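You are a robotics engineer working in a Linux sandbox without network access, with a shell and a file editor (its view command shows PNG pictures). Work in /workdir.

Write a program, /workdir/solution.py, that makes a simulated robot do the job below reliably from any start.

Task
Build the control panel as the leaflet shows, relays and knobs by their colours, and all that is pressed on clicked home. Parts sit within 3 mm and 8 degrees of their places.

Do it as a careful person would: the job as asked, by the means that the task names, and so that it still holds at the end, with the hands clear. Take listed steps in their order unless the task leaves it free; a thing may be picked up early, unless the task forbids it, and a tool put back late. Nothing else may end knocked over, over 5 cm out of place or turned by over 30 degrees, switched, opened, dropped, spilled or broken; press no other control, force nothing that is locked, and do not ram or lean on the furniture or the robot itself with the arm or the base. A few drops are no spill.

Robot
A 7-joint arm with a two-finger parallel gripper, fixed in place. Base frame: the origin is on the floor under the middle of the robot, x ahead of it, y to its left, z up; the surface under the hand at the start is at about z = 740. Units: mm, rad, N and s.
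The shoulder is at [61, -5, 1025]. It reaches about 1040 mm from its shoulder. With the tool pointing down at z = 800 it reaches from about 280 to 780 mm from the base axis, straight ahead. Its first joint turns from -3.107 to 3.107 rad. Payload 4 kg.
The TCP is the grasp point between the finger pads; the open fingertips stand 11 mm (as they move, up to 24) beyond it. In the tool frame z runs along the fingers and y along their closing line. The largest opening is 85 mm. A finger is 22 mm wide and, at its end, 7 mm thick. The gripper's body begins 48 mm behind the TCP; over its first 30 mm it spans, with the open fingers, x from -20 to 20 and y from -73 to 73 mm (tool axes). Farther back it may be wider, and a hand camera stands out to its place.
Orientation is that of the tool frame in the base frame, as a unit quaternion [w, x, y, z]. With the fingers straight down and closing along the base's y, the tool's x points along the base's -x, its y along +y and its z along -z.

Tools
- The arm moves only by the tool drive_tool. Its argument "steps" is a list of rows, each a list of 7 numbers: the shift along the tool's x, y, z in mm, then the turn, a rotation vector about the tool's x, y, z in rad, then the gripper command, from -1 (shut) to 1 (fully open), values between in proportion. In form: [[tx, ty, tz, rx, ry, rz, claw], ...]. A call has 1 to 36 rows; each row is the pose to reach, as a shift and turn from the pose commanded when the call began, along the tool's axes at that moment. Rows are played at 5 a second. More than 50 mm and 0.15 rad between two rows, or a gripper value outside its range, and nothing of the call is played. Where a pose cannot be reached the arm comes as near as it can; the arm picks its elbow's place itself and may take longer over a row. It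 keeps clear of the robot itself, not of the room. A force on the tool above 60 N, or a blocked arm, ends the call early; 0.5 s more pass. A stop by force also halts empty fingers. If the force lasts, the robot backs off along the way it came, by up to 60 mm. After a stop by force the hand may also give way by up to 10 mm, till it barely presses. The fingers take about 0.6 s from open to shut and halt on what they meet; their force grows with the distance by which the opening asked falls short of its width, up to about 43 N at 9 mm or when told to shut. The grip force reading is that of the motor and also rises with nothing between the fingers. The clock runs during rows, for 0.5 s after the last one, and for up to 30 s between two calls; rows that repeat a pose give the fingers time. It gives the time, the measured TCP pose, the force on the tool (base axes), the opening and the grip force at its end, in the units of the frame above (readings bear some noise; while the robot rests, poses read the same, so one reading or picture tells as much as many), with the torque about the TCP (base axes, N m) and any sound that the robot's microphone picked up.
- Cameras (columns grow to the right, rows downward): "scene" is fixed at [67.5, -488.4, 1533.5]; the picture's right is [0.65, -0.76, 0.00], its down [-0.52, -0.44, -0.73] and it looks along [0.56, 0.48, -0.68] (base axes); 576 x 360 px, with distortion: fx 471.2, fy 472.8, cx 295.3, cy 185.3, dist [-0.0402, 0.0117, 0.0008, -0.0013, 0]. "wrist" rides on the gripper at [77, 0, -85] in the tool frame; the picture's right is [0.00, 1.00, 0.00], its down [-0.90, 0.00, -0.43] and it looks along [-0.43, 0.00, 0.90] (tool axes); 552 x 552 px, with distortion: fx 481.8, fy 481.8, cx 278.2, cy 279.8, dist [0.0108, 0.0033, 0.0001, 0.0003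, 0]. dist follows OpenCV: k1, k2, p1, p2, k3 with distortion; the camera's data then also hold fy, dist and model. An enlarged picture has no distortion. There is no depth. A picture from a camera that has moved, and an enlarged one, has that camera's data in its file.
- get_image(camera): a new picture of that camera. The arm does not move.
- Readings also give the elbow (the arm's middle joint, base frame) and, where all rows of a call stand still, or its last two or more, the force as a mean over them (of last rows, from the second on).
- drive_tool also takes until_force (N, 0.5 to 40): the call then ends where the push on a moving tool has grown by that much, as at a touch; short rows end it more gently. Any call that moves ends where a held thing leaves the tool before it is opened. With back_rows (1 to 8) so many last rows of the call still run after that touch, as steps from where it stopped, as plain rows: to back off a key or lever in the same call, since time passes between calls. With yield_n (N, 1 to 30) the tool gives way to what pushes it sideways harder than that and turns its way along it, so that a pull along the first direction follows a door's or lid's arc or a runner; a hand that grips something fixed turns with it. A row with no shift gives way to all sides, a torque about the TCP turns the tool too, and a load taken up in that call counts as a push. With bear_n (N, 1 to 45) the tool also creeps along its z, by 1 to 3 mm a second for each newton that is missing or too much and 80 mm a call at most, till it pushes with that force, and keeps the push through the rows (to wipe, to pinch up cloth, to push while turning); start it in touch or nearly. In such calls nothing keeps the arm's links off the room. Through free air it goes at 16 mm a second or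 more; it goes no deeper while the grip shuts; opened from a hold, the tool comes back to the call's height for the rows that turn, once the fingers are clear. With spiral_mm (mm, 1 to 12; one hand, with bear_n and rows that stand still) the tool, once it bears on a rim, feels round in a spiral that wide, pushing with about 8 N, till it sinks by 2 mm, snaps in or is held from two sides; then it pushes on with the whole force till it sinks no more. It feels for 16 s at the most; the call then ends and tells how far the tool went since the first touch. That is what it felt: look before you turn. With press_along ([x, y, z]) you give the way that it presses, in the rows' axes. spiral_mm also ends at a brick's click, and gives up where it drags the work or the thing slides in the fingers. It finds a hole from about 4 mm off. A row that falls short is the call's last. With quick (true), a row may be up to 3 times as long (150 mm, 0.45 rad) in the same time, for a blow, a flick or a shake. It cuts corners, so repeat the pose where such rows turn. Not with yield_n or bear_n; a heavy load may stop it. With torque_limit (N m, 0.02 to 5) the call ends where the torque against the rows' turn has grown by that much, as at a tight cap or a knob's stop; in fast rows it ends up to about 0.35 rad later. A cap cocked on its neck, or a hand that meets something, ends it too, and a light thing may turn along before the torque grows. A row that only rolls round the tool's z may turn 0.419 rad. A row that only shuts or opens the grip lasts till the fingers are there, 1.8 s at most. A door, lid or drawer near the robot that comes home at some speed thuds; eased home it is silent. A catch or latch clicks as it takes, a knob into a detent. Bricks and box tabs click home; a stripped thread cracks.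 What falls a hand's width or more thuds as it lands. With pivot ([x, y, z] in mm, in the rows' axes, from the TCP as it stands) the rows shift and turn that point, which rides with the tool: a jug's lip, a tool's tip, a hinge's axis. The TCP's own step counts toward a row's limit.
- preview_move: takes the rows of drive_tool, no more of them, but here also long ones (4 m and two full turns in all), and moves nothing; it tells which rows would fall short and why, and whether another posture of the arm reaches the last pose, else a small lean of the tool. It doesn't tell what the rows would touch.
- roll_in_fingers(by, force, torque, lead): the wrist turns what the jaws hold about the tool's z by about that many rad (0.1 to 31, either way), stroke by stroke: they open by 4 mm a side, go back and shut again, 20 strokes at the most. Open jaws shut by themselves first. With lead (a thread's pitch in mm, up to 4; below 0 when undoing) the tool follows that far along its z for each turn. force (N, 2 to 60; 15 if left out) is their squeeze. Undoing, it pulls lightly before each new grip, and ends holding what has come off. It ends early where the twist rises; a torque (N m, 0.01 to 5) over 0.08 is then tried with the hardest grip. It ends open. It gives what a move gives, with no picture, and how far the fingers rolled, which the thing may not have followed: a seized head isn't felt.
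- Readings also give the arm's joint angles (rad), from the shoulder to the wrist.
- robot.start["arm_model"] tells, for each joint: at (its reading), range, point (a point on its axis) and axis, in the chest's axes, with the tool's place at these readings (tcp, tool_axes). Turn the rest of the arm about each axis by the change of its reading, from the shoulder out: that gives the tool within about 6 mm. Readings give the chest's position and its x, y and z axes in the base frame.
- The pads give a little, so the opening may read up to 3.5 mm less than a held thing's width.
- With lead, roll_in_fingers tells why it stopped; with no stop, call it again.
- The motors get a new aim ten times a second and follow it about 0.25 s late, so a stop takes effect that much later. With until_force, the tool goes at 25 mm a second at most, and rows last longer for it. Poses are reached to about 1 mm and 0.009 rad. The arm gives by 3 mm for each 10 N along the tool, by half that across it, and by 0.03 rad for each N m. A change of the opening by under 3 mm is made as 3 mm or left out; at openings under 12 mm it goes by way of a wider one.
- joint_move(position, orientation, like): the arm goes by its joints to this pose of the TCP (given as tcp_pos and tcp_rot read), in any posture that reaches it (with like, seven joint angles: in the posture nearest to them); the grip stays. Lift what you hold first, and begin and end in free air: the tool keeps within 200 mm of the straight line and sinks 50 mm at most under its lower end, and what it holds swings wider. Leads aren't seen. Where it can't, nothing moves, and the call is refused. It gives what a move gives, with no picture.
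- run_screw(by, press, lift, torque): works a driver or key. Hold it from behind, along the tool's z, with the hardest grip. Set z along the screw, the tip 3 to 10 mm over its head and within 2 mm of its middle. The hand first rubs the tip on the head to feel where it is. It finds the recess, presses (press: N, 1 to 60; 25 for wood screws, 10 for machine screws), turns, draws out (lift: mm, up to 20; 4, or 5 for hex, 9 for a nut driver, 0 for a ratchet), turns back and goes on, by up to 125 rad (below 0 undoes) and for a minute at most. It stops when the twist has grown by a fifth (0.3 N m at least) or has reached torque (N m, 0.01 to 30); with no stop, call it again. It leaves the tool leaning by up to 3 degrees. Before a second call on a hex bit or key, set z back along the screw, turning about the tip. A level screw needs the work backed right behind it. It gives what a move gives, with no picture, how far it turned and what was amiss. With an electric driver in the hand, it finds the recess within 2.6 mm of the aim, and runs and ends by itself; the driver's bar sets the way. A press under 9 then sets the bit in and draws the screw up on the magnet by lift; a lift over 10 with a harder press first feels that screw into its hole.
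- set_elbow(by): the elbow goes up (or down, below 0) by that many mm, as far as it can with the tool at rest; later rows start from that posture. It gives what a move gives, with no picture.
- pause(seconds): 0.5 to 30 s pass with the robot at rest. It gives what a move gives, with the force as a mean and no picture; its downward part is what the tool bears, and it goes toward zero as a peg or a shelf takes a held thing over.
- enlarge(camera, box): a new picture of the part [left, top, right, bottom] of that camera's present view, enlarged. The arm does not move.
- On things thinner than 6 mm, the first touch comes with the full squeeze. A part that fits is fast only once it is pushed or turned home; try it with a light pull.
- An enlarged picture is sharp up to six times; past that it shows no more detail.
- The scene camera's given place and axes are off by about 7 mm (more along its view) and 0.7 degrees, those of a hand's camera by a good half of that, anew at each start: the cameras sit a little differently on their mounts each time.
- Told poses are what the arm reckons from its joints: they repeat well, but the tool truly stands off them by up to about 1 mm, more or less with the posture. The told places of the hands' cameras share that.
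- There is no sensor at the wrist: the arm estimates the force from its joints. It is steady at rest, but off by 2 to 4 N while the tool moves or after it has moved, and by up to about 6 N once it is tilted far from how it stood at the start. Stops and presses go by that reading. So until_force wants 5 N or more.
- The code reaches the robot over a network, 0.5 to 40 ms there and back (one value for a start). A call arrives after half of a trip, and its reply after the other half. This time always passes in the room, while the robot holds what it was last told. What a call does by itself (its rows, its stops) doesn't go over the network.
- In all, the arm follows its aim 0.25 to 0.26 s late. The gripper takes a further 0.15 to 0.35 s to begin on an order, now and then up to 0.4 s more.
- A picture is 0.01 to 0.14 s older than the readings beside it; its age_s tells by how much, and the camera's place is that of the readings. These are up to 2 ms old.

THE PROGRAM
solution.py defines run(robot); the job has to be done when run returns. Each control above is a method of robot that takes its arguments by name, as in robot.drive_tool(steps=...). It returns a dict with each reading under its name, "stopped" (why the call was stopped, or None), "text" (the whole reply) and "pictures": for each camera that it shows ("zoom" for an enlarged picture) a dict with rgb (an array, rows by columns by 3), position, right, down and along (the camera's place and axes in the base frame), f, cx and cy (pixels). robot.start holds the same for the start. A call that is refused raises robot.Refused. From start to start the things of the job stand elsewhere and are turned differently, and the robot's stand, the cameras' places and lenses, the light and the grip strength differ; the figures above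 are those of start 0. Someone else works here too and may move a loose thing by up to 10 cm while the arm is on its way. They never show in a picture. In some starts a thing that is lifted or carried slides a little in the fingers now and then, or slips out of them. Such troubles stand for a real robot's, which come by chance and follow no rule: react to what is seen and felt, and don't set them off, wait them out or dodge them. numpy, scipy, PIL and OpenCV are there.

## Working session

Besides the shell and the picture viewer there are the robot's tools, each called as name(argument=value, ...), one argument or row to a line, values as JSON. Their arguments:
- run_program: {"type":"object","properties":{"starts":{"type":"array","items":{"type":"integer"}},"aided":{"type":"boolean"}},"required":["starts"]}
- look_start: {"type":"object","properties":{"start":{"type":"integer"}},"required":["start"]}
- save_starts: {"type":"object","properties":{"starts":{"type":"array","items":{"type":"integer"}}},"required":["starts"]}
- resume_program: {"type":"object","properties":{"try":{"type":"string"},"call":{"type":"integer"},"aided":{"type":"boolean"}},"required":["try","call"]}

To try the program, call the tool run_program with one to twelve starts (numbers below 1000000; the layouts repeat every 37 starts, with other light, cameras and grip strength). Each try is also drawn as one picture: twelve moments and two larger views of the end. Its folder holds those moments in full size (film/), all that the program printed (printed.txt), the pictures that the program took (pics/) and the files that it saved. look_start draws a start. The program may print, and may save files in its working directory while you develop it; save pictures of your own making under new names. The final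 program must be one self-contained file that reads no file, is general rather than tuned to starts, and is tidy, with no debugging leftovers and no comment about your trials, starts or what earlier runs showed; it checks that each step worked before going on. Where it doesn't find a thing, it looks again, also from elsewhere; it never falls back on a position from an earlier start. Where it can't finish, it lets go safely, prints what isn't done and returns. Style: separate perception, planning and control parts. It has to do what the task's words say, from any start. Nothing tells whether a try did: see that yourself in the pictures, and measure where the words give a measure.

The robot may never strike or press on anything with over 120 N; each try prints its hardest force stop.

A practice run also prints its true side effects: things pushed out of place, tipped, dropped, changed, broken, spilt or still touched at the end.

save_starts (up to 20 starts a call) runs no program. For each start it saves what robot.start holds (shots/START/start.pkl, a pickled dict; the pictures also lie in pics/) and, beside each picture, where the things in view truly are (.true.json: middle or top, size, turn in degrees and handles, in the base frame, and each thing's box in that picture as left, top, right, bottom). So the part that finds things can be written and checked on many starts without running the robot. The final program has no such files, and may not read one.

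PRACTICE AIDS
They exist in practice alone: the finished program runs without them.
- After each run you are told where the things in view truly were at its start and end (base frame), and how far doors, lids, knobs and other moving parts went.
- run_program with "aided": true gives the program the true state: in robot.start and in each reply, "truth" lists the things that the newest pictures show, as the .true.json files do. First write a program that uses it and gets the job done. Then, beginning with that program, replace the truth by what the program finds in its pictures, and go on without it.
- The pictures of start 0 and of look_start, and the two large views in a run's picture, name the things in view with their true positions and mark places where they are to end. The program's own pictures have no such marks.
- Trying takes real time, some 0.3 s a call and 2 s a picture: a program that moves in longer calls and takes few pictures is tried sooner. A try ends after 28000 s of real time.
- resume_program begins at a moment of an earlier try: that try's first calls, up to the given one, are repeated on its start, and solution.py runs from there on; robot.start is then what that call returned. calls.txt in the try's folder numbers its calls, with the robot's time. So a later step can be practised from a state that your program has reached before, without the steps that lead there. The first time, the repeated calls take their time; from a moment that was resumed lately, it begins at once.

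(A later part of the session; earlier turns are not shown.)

run_program(
  starts=[26,58,61,37,38,42,44,47],
)

```text
start 26: the program ran to its end; ended at 1437 s after 937 calls; force stops 1, the hardest at 60 N; side effects: none; picture: runs/033_start26/film.png
truly, at the start (base frame, mm): spacer pillar middle [489.0, 159.0, 767.0], turned -126.0 degrees; spacer pillar middle [489.0, 572.0, 757.0], turned -17.0 degrees; spacer pillar middle [390.0, 177.0, 767.0], turned 10.0 degrees; spacer pillar middle [432.0, 573.0, 757.0], turned -89.0 degrees; faceplate middle [643.0, 429.0, 769.0], turned -90.0 degrees; blue relay middle [564.0, -17.0, 759.0], turned -44.0 degrees; orange relay middle [671.0, -78.0, 759.0], turned -179.0 degrees; white relay middle [637.0, -107.0, 759.0], turned -3.0 degrees; yellow relay middle [676.0, -167.0, 759.0], turned 156.0 degrees; fuse carrier middle [736.0, 118.0, 753.0], turned -7.0 degrees; fuse carrier middle [392.0, -78.0, 758.0], turned 118.0 degrees; timer module middle [523.0, -179.0, 762.0], turned 10.0 degrees; retaining cap middle [447.0, 239.0, 757.0], turned 155.0 degrees; retaining cap middle [423.0, 71.0, 757.0], turned -36.0 degrees; retaining cap middle [447.0, 361.0, 757.0], turned -20.0 degrees; retaining cap middle [408.0, 230.0, 757.0], turned -6.0 degrees
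truly, at the end (base frame, mm): spacer pillar middle [535.0, 62.0, 785.0], turned -135.0 degrees; faceplate middle [582.0, 157.0, 811.0], turned -90.0 degrees; timer module middle [622.0, 200.0, 786.0], turned -90.0 degrees; retaining cap middle [534.0, 253.0, 813.0], turned 155.0 degrees; retaining cap middle [630.0, 254.0, 813.0], turned -21.0 degrees; retaining cap middle [534.0, 61.0, 813.0], turned -51.0 degrees; retaining cap middle [630.0, 62.0, 813.0], turned -36.0 degrees; teal knob middle [540.0, 157.0, 814.0], turned -41.0 degrees; purple knob middle [540.0, 102.0, 814.0], turned -146.0 degrees; white knob middle [540.0, 212.0, 814.0], turned 178.0 degrees; pilot lamp lens middle [582.0, 61.0, 815.0], turned -102.0 degrees; panel chassis middle [582.0, 158.0, 783.0], turned -90.0 degrees; control panel board middle [551.0, 157.0, 750.0], turned -90.0 degrees; panel leaflet middle [846.0, 164.0, 873.0], turned -90.0 degrees
white relay: the white relay has moved; trying again
The control panel is built.
cpu 87

start 58: the program ran to its end; ended at 1682 s after 1075 calls; force stops 0; side effects: none; picture: runs/033_start58/film.png
truly, at the start (base frame, mm): spacer pillar middle [435.0, 21.0, 767.0], turned -92.0 degrees; spacer pillar middle [370.0, 130.0, 767.0], turned -46.0 degrees; spacer pillar middle [683.0, 90.0, 751.0], turned -57.0 degrees; spacer pillar middle [362.0, 339.0, 767.0], turned 117.0 degrees; faceplate middle [593.0, 279.0, 769.0], turned -90.0 degrees; blue relay middle [610.0, -135.0, 759.0], turned -11.0 degrees; orange relay middle [611.0, -219.0, 763.0], turned -90.0 degrees; white relay middle [631.0, -292.0, 759.0], turned 32.0 degrees; yellow relay middle [616.0, -347.0, 759.0], turned 70.0 degrees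; fuse carrier middle [675.0, -125.0, 753.0], turned -21.0 degrees; fuse carrier middle [351.0, -273.0, 758.0], turned -19.0 degrees; timer module middle [461.0, -230.0, 762.0], turned -116.0 degrees; retaining cap middle [396.0, 66.0, 757.0], turned 59.0 degrees; retaining cap middle [304.0, 69.0, 749.0], turned 26.0 degrees; retaining cap middle [433.0, 429.0, 749.0], turned -119.0 degrees; retaining cap middle [362.0, 247.0, 757.0], turned -108.0 degrees
truly, at the end (base frame, mm): spacer pillar middle [485.0, -89.0, 785.0], turned -107.0 degrees; spacer pillar middle [580.0, -89.0, 785.0], turned -153.0 degrees; spacer pillar middle [484.0, 103.0, 785.0], turned -157.0 degrees; faceplate middle [532.0, 7.0, 811.0], turned -90.0 degrees; timer module middle [572.0, 49.0, 786.0], turned -90.0 degrees; retaining cap middle [580.0, -89.0, 813.0], turned 29.0 degrees; retaining cap middle [484.0, 103.0, 813.0], turned -16.0 degrees; retaining cap middle [484.0, -89.0, 813.0], turned -158.0 degrees; retaining cap middle [580.0, 103.0, 813.0], turned -138.0 degrees; teal knob middle [490.0, 7.0, 814.0], turned -32.0 degrees; purple knob middle [490.0, -48.0, 814.0], turned 14.0 degrees; white knob middle [490.0, 62.0, 814.0], turned -176.0 degrees; pilot lamp lens middle [532.0, -89.0, 815.0], turned 41.0 degrees; panel chassis middle [532.0, 7.0, 783.0], turned -90.0 degrees; control panel board middle [501.0, 7.0, 750.0], turned -90.0 degrees; panel leaflet middle [796.0, 7.0, 873.0], turned -90.0 degrees
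yellow relay: stopped in row 6: the held thing left the tool; the commanded pose is now the measured one; trying again
spacer pillar: stopped in row 15: the held thing left the tool; the commanded pose is now the measured one; trying again
spacer pillar: stopped in row 6: the held thing left the tool; the commanded pose is now the measured one; trying again
retaining cap: stopped in row 28: the held thing left the tool; the commanded pose is now the measured one; trying again
The control panel is built.
cpu 111

start 61: the program ran to its end; ended at 1464 s after 946 calls; force stops 0; side effects: none; picture: runs/033_start61/film.png
truly, at the start (base frame, mm): spacer pillar middle [414.0, 41.0, 767.0], turned 157.0 degrees; spacer pillar middle [380.0, 417.0, 767.0], turned 24.0 degrees; spacer pillar middle [549.0, 480.0, 747.0], turned 170.0 degrees; spacer pillar middle [374.0, 245.0, 767.0], turned -61.0 degrees; faceplate middle [593.0, 329.0, 769.0], turned -90.0 degrees; blue relay middle [495.0, -90.0, 759.0], turned 31.0 degrees; orange relay middle [611.0, -169.0, 763.0], turned -90.0 degrees; white relay middle [570.0, -234.0, 759.0], turned 26.0 degrees; yellow relay middle [588.0, -304.0, 759.0], turned -102.0 degrees; fuse carrier middle [613.0, -128.0, 758.0], turned 151.0 degrees; fuse carrier middle [413.0, -259.0, 758.0], turned -17.0 degrees; timer module middle [526.0, -183.0, 762.0], turned 90.0 degrees; retaining cap middle [443.0, 107.0, 757.0], turned -31.0 degrees; retaining cap middle [506.0, 293.0, 757.0], turned -165.0 degrees; retaining cap middle [306.0, 55.0, 747.0], turned 103.0 degrees; retaining cap middle [446.0, 394.0, 757.0], turned 93.0 degrees
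truly, at the end (base frame, mm): spacer pillar middle [485.0, -38.0, 785.0], turned 144.0 degrees; spacer pillar middle [580.0, 153.0, 785.0], turned 24.0 degrees; spacer pillar middle [484.0, 153.0, 785.0], turned -82.0 degrees; faceplate middle [532.0, 57.0, 811.0], turned -90.0 degrees; timer module middle [572.0, 99.0, 786.0], turned 90.0 degrees; retaining cap middle [484.0, -39.0, 813.0], turned -43.0 degrees; retaining cap middle [580.0, -38.0, 813.0], turned 165.0 degrees; retaining cap middle [484.0, 153.0, 813.0], turned -152.0 degrees; retaining cap middle [580.0, 154.0, 813.0], turned 64.0 degrees; teal knob middle [490.0, 57.0, 814.0], turned -136.0 degrees; purple knob middle [490.0, 2.0, 814.0], turned -88.0 degrees; white knob middle [490.0, 112.0, 814.0], turned -61.0 degrees; pilot lamp lens middle [532.0, -39.0, 815.0], turned -163.0 degrees; panel chassis middle [532.0, 57.0, 783.0], turned -90.0 degrees; control panel board middle [501.0, 57.0, 750.0], turned -90.0 degrees; panel leaflet middle [792.0, 49.0, 873.0], turned -89.0 degrees
yellow relay: the yellow relay has moved; trying again
yellow relay: stopped in row 29: the held thing left the tool; the commanded pose is now the measured one; trying again
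retaining cap: the retaining cap has moved; trying again
The control panel is built.
cpu 91

start 37: the program ran to its end; ended at 1389 s after 905 calls; force stops 0; side effects: none; picture: runs/033_start37/film.png
truly, at the start (base frame, mm): spacer pillar middle [486.0, 49.0, 767.0], turned -101.0 degrees; spacer pillar middle [452.0, 229.0, 767.0], turned 58.0 degrees; spacer pillar middle [783.0, 101.0, 751.0], turned -96.0 degrees; spacer pillar middle [479.0, 318.0, 767.0], turned -1.0 degrees; faceplate middle [693.0, 279.0, 769.0], turned -90.0 degrees; blue relay middle [764.0, -169.0, 759.0], turned -5.0 degrees; orange relay middle [745.0, -223.0, 759.0], turned -49.0 degrees; white relay middle [639.0, -257.0, 759.0], turned 0.0 degrees; yellow relay middle [684.0, -365.0, 759.0], turned 27.0 degrees; fuse carrier middle [764.0, -86.0, 758.0], turned 168.0 degrees; fuse carrier middle [466.0, -224.0, 758.0], turned 118.0 degrees; timer module middle [537.0, -274.0, 762.0], turned 98.0 degrees; retaining cap middle [525.0, 114.0, 757.0], turned 104.0 degrees; retaining cap middle [543.0, 276.0, 757.0], turned -100.0 degrees; retaining cap middle [786.0, 281.0, 747.0], turned -54.0 degrees; retaining cap middle [727.0, 108.0, 757.0], turned -175.0 degrees
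truly, at the end (base frame, mm): spacer pillar middle [584.0, 103.0, 785.0], turned 42.0 degrees; spacer pillar middle [585.0, -89.0, 785.0], turned 148.0 degrees; spacer pillar middle [680.0, 103.0, 785.0], turned 0.0 degrees; faceplate middle [632.0, 7.0, 811.0], turned -90.0 degrees; timer module middle [672.0, 49.0, 786.0], turned -90.0 degrees; retaining cap middle [680.0, -89.0, 813.0], turned 90.0 degrees; retaining cap middle [584.0, -89.0, 813.0], turned -145.0 degrees; retaining cap middle [584.0, 103.0, 813.0], turned 37.0 degrees; retaining cap middle [680.0, 103.0, 813.0], turned -175.0 degrees; teal knob middle [590.0, 7.0, 814.0], turned -60.0 degrees; purple knob middle [590.0, -48.0, 814.0], turned -75.0 degrees; white knob middle [590.0, 62.0, 814.0], turned -74.0 degrees; pilot lamp lens middle [632.0, -89.0, 815.0], turned -26.0 degrees; panel chassis middle [632.0, 7.0, 783.0], turned -90.0 degrees; control panel board middle [602.0, 7.0, 750.0], turned -90.0 degrees; panel leaflet middle [896.0, 7.0, 873.0], turned -90.0 degrees
timer module: the timer module has moved; trying again
The control panel is built.
cpu 73

start 38: the program ran to its end; ended at 1316 s after 876 calls; force stops 0; side effects: none; picture: runs/033_start38/film.png
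truly, at the start (base frame, mm): spacer pillar middle [359.0, 67.0, 767.0], turned 58.0 degrees; spacer pillar middle [624.0, 71.0, 757.0], turned -117.0 degrees; spacer pillar middle [592.0, 70.0, 767.0], turned 1.0 degrees; spacer pillar middle [397.0, 387.0, 767.0], turned 14.0 degrees; faceplate middle [543.0, 279.0, 769.0], turned -90.0 degrees; blue relay middle [574.0, -128.0, 759.0], turned -144.0 degrees; orange relay middle [521.0, -253.0, 759.0], turned 53.0 degrees; white relay middle [533.0, -293.0, 759.0], turned 138.0 degrees; yellow relay middle [561.0, -331.0, 763.0], turned -90.0 degrees; fuse carrier middle [574.0, 4.0, 758.0], turned 86.0 degrees; fuse carrier middle [296.0, -243.0, 758.0], turned -94.0 degrees; timer module middle [371.0, -334.0, 762.0], turned -157.0 degrees; retaining cap middle [368.0, 135.0, 757.0], turned 21.0 degrees; retaining cap middle [276.0, -16.0, 747.0], turned 157.0 degrees; retaining cap middle [289.0, 399.0, 757.0], turned -65.0 degrees; retaining cap middle [393.0, 244.0, 757.0], turned 67.0 degrees
truly, at the end (base frame, mm): spacer pillar middle [435.0, -89.0, 785.0], turned -69.0 degrees; spacer pillar middle [530.0, -88.0, 785.0], turned -89.0 degrees; faceplate middle [482.0, 7.0, 811.0], turned -90.0 degrees; timer module middle [522.0, 49.0, 786.0], turned -90.0 degrees; retaining cap middle [530.0, 103.0, 813.0], turned 22.0 degrees; retaining cap middle [434.0, 103.0, 813.0], turned 179.0 degrees; retaining cap middle [530.0, -89.0, 813.0], turned -125.0 degrees; retaining cap middle [434.0, -89.0, 813.0], turned 22.0 degrees; teal knob middle [440.0, 7.0, 814.0], turned -83.0 degrees; purple knob middle [440.0, -48.0, 814.0], turned -154.0 degrees; white knob middle [440.0, 62.0, 814.0], turned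 -169.0 degrees; pilot lamp lens middle [482.0, -89.0, 815.0], turned -75.0 degrees; panel chassis middle [482.0, 7.0, 783.0], turned -90.0 degrees; control panel board middle [451.0, 7.0, 750.0], turned -90.0 degrees; panel leaflet middle [746.0, 7.0, 873.0], turned -90.0 degrees
The control panel is built.
cpu 66

start 42: the program ran to its end; ended at 1238 s after 813 calls; force stops 0; side effects: none; picture: runs/033_start42/film.png
truly, at the start (base frame, mm): spacer pillar middle [492.0, 214.0, 767.0], turned -118.0 degrees; spacer pillar middle [562.0, 498.0, 767.0], turned 91.0 degrees; spacer pillar middle [589.0, 453.0, 767.0], turned 139.0 degrees; spacer pillar middle [458.0, 469.0, 767.0], turned 11.0 degrees; faceplate middle [693.0, 379.0, 769.0], turned -90.0 degrees; blue relay middle [670.0, -45.0, 759.0], turned 78.0 degrees; orange relay middle [711.0, -119.0, 763.0], turned -90.0 degrees; white relay middle [672.0, -146.0, 759.0], turned 8.0 degrees; yellow relay middle [677.0, -201.0, 759.0], turned -171.0 degrees; fuse carrier middle [425.0, 137.0, 748.0], turned -160.0 degrees; fuse carrier middle [503.0, -159.0, 758.0], turned -28.0 degrees; timer module middle [558.0, -266.0, 762.0], turned 20.0 degrees; retaining cap middle [532.0, 233.0, 757.0], turned -33.0 degrees; retaining cap middle [540.0, 414.0, 757.0], turned 27.0 degrees; retaining cap middle [452.0, 503.0, 757.0], turned -29.0 degrees; retaining cap middle [724.0, 194.0, 757.0], turned -63.0 degrees
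truly, at the end (base frame, mm): spacer pillar middle [680.0, 12.0, 785.0], turned -175.0 degrees; spacer pillar middle [585.0, 11.0, 785.0], turned -66.0 degrees; faceplate middle [632.0, 107.0, 811.0], turned -90.0 degrees; timer module middle [672.0, 149.0, 786.0], turned -90.0 degrees; retaining cap middle [680.0, 11.0, 813.0], turned -32.0 degrees; retaining cap middle [680.0, 203.0, 813.0], turned 12.0 degrees; retaining cap middle [584.0, 11.0, 813.0], turned -74.0 degrees; retaining cap middle [584.0, 203.0, 813.0], turned -48.0 degrees; teal knob middle [590.0, 107.0, 814.0], turned 75.0 degrees; purple knob middle [590.0, 52.0, 814.0], turned 154.0 degrees; white knob middle [590.0, 162.0, 814.0], turned -10.0 degrees; pilot lamp lens middle [632.0, 11.0, 815.0], turned -87.0 degrees; panel chassis middle [632.0, 107.0, 783.0], turned -90.0 degrees; control panel board middle [601.0, 107.0, 750.0], turned -90.0 degrees; panel leaflet middle [883.0, 86.0, 873.0], turned -89.0 degrees
The control panel is built.
cpu 73

start 44: the program ran to its end; ended at 1403 s after 887 calls; force stops 0; side effects: none; picture: runs/033_start44/film.png
truly, at the start (base frame, mm): spacer pillar middle [430.0, 238.0, 767.0], turned -54.0 degrees; spacer pillar middle [359.0, 170.0, 767.0], turned -171.0 degrees; spacer pillar middle [431.0, 310.0, 767.0], turned -72.0 degrees; spacer pillar middle [359.0, 464.0, 767.0], turned -118.0 degrees; faceplate middle [593.0, 379.0, 769.0], turned -90.0 degrees; blue relay middle [599.0, -41.0, 759.0], turned -28.0 degrees; orange relay middle [506.0, -142.0, 759.0], turned -72.0 degrees; white relay middle [645.0, -181.0, 759.0], turned -89.0 degrees; yellow relay middle [534.0, -208.0, 759.0], turned 53.0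 degrees; fuse carrier middle [538.0, -306.0, 748.0], turned -119.0 degrees; fuse carrier middle [637.0, -240.0, 758.0], turned -100.0 degrees; timer module middle [402.0, -245.0, 762.0], turned 120.0 degrees; retaining cap middle [401.0, 146.0, 757.0], turned -71.0 degrees; retaining cap middle [635.0, 203.0, 757.0], turned 43.0 degrees; retaining cap middle [325.0, 131.0, 747.0], turned -41.0 degrees; retaining cap middle [364.0, 323.0, 757.0], turned 177.0 degrees
truly, at the end (base frame, mm): spacer pillar middle [484.0, 203.0, 785.0], turned -54.0 degrees; spacer pillar middle [580.0, 12.0, 785.0], turned -26.0 degrees; spacer pillar middle [484.0, 12.0, 785.0], turned -177.0 degrees; faceplate middle [531.0, 107.0, 811.0], turned -90.0 degrees; timer module middle [572.0, 150.0, 786.0], turned -90.0 degrees; retaining cap middle [580.0, 204.0, 813.0], turned -71.0 degrees; retaining cap middle [484.0, 11.0, 813.0], turned 28.0 degrees; retaining cap middle [580.0, 12.0, 813.0], turned -40.0 degrees; retaining cap middle [484.0, 203.0, 813.0], turned 146.0 degrees; teal knob middle [490.0, 107.0, 814.0], turned 98.0 degrees; purple knob middle [490.0, 52.0, 814.0], turned 86.0 degrees; white knob middle [490.0, 162.0, 814.0], turned -15.0 degrees; pilot lamp lens middle [531.0, 11.0, 815.0], turned -102.0 degrees; panel chassis middle [532.0, 107.0, 783.0], turned -90.0 degrees; control panel board middle [501.0, 107.0, 750.0], turned -90.0 degrees; panel leaflet middle [796.0, 107.0, 873.0], turned -90.0 degrees
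The control panel is built.
cpu 104

start 47: the program ran to its end; ended at 1322 s after 887 calls; force stops 0; side effects: none; picture: runs/033_start47/film.png
truly, at the start (base frame, mm): spacer pillar middle [435.0, -65.0, 767.0], turned -107.0 degrees; spacer pillar middle [684.0, 254.0, 757.0], turned -76.0 degrees; spacer pillar middle [338.0, 287.0, 767.0], turned -107.0 degrees; spacer pillar middle [371.0, 294.0, 767.0], turned -125.0 degrees; faceplate middle [593.0, 229.0, 769.0], turned -90.0 degrees; blue relay middle [635.0, -191.0, 759.0], turned -33.0 degrees; orange relay middle [604.0, -257.0, 759.0], turned 0.0 degrees; white relay middle [641.0, -328.0, 759.0], turned -44.0 degrees; yellow relay middle [638.0, -369.0, 759.0], turned -124.0 degrees; fuse carrier middle [547.0, -432.0, 758.0], turned -117.0 degrees; fuse carrier middle [546.0, -376.0, 758.0], turned 101.0 degrees; timer module middle [423.0, -373.0, 762.0], turned 120.0 degrees; retaining cap middle [405.0, 14.0, 757.0], turned 3.0 degrees; retaining cap middle [365.0, 176.0, 757.0], turned -114.0 degrees; retaining cap middle [328.0, 114.0, 747.0], turned 126.0 degrees; retaining cap middle [456.0, 368.0, 747.0], turned 26.0 degrees
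truly, at the end (base frame, mm): spacer pillar middle [484.0, -139.0, 785.0], turned -106.0 degrees; spacer pillar middle [484.0, 53.0, 785.0], turned -90.0 degrees; spacer pillar middle [580.0, 53.0, 785.0], turned -152.0 degrees; faceplate middle [532.0, -43.0, 811.0], turned -90.0 degrees; timer module middle [572.0, -1.0, 786.0], turned -90.0 degrees; retaining cap middle [580.0, -139.0, 813.0], turned -9.0 degrees; retaining cap middle [580.0, 53.0, 813.0], turned -143.0 degrees; retaining cap middle [484.0, 53.0, 813.0], turned 135.0 degrees; retaining cap middle [484.0, -139.0, 813.0], turned -95.0 degrees; teal knob middle [490.0, -43.0, 814.0], turned 32.0 degrees; purple knob middle [490.0, -98.0, 814.0], turned -59.0 degrees; white knob middle [490.0, 12.0, 814.0], turned 10.0 degrees; pilot lamp lens middle [531.0, -139.0, 815.0], turned 84.0 degrees; panel chassis middle [532.0, -43.0, 783.0], turned -90.0 degrees; control panel board middle [501.0, -43.0, 750.0], turned -90.0 degrees; panel leaflet middle [791.0, -66.0, 873.0], turned -89.0 degrees
timer module: the timer module has moved; trying again
spacer pillar: stopped in row 13: the held thing left the tool; the commanded pose is now the measured one; trying again
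faceplate: stopped in row 4: the held thing left the tool; the commanded pose is now the measured one; trying again
The control panel is built.
cpu 65
```

```bash
cd /workdir && for d in runs/033_*; do echo -n "$d snaps: "; grep -c "heard:.*\(snap\|click\)" $d/moves.txt; grep -o "heard:[^|]*" $d/moves.txt | sed 's/[0-9.]\+//g' | sort | uniq -c; done; ls runs/003_start0 runs/033_start61 runs/033_start61/film | head -60
```

```text
runs/033_start26 snaps: 15
     14 heard: snap
      1 heard: snap 
runs/033_start37 snaps: 15
     15 heard: snap
runs/033_start38 snaps: 15
     15 heard: snap
runs/033_start42 snaps: 15
     15 heard: snap
runs/033_start44 snaps: 15
     15 heard: snap
runs/033_start47 snaps: 15
     15 heard: snap
      1 heard: thud 
runs/033_start58 snaps: 15
     15 heard: snap
runs/033_start61 snaps: 15
     15 heard: snap
runs/003_start0:
calls.txt
film.png
leaf.pkl
leaf.png
leafbig.png
printed.txt
solution.py

runs/033_start61:
calls.txt
dump.pkl
film
film.png
imgs0.pkl
imgs1.pkl
imgs2.pkl
imgs3.pkl
log.txt
moves.txt
pics
printed.txt
solution.py

runs/033_start61/film:
00_0s.png
01_42s.png
02_102s.png
03_160s.png
04_258s.png
05_355s.png
06_487s.png
07_679s.png
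08_882s.png
09_1087s.png
10_1275s.png
11_1464s.png
```

View /workdir/runs/033_start61/film.png

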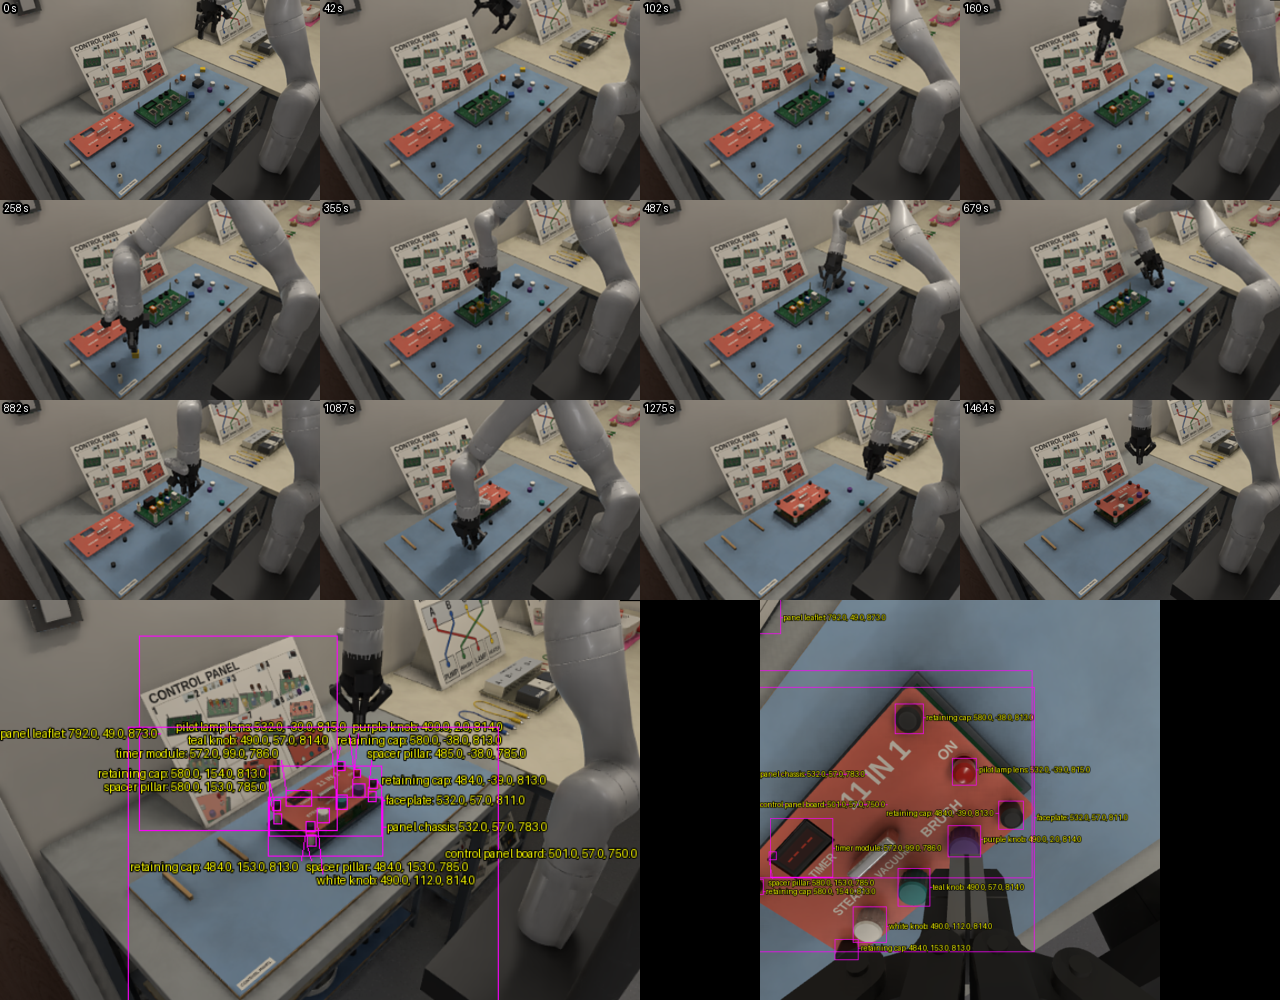

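View /workdir/runs/003_start0/leafbig.png

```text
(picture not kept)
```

```bash
cd /workdir && grep -n "thud\|left the tool" runs/033_start47/moves.txt runs/033_start58/moves.txt runs/033_start61/moves.txt | cut -c1-330; grep -n "faceplate" runs/033_start47/log.txt | cut -c1-240
```

```text
runs/033_start47/moves.txt:344:458 721s drive 18  [536.4, 103.2, 877.5] F [-1.2, 0.7, -0.4] gap 0.0 q [ 0.16  0.6  -0.09  1.61  0.08  0.94 -0.06] heard: thud | stopped in row 13: the held thing left the tool; the commanded pose is now the measured one
runs/033_start47/moves.txt:419:565 875s drive 16  [591.4, 215.0, 865.5] F [1.0, 1.2, 0.1] gap 0.0 q [ 0.15  0.84 -0.46  1.27  0.38  1.12  0.94] stopped in row 4: the held thing left the tool; the commanded pose is now the measured one
runs/033_start58/moves.txt:54:84 147s drive 11  [492.1, -330.4, 793.4] F [-0.9, 2.1, 0.4] gap 0.0 q [-0.65  0.82  0.01  1.48 -0.01  0.84  0.53] stopped in row 6: the held thing left the tool; the commanded pose is now the measured one
runs/033_start58/moves.txt:423:569 927s drive 20  [454.1, 234.4, 804.7] F [0.0, -0.3, -0.4] gap 0.0 q [ 1.    1.18  0.51  1.06  0.02  1.63 -2.  ] stopped in row 15: the held thing left the tool; the commanded pose is now the measured one
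runs/033_start58/moves.txt:450:604 984s drive 10  [469.8, 146.3, 876.2] F [-0.9, 0.0, 0.9] gap 0.0 q [ 0.29  0.5  -0.06  1.8   0.03  0.84  0.01] stopped in row 6: the held thing left the tool; the commanded pose is now the measured one
runs/033_start58/moves.txt:629:841 1339s drive 30  [461.2, 286.8, 795.9] F [-0.6, -0.3, -0.8] gap 0.0 q [ 0.98  0.77  0.34  1.68  0.    0.74 -1.65] stopped in row 28: the held thing left the tool; the commanded pose is now the measured one
runs/033_start61/moves.txt:66:110 213s drive 30  [436.4, 301.3, 791.9] F [1.5, 2.2, 1.6] gap 0.0 q [-0.2   1.29 -0.9   1.38  0.06  1.12  1.96] stopped in row 29: the held thing left the tool; the commanded pose is now the measured one
17:[43 66s] find_faceplate#16 () -> <faceplate [593.4 229.2 771.1] z[ 0. -0.  1.] 1.00> 0.2s
249:[555 863s] find_faceplate#149 () -> <faceplate [593.4 229.1 770.8] z[-0.  0.  1.] 1.00> 0.1s
250:[555 863s] inspect (<faceplate [593.4 229.2 771.1] z[ 0. -0.  1.] 1.00>) -> True 0.2s
252:[557 866s] follow_up#151 (<faceplate [593.4 229.1 770.8] z[-0.  0.  1.] 1.00>) -> <faceplate [593.5 229.3 770.8] z[-0.  0.  1.] 0.99> 0.0s
253:[563 872s] in_fingers#152 (<faceplate [594.4 229.3 770.8] z[-0. -0.  1.] 1.00>) -> <faceplate [594.4 229.4 770.8] z[-0. -0.  1.] 0.98> 0.0s
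257:[571 883s] find_faceplate#153 () -> <faceplate [595.4 228.4 770.8] z[-0.  0.  1.] 1.00> 0.1s
258:[571 883s] inspect (<faceplate [591.5 214.5 849.7] z[-0.  0.  1.] 1.00>) -> True 0.2s
260:[573 888s] follow_up#155 (<faceplate [595.4 228.4 770.8] z[-0.  0.  1.] 1.00>) -> <faceplate [595.3 228.8 770.8] z[-0.  0.  1.] 0.99> 0.0s
261:[579 894s] in_fingers#156 (<faceplate [595.8 228.8 770.8] z[-0.  0.  1.] 1.00>) -> <faceplate [595.8 228.6 770.8] z[-0.    0.01  1.  ] 0.99> 0.0s
263:[582 899s] in_fingers#157 (<faceplate [531.7 -43.5 842.6] z[-0.  0.  1.] 1.00>) -> <faceplate [531.7 -43.5 842.4] z[-0.   -0.01  1.  ] 0.99> 0.0s
266:[590 907s] follow_up#158 (<faceplate [531.3 -42.9 813.3] z[0. 0. 1.] 1.00>) -> <faceplate [531.7 -43.2 813.3] z[-0.  0.  1.] 0.97> 0.0s
268:[590 907s] install (faceplate) -> None 1.2s
```

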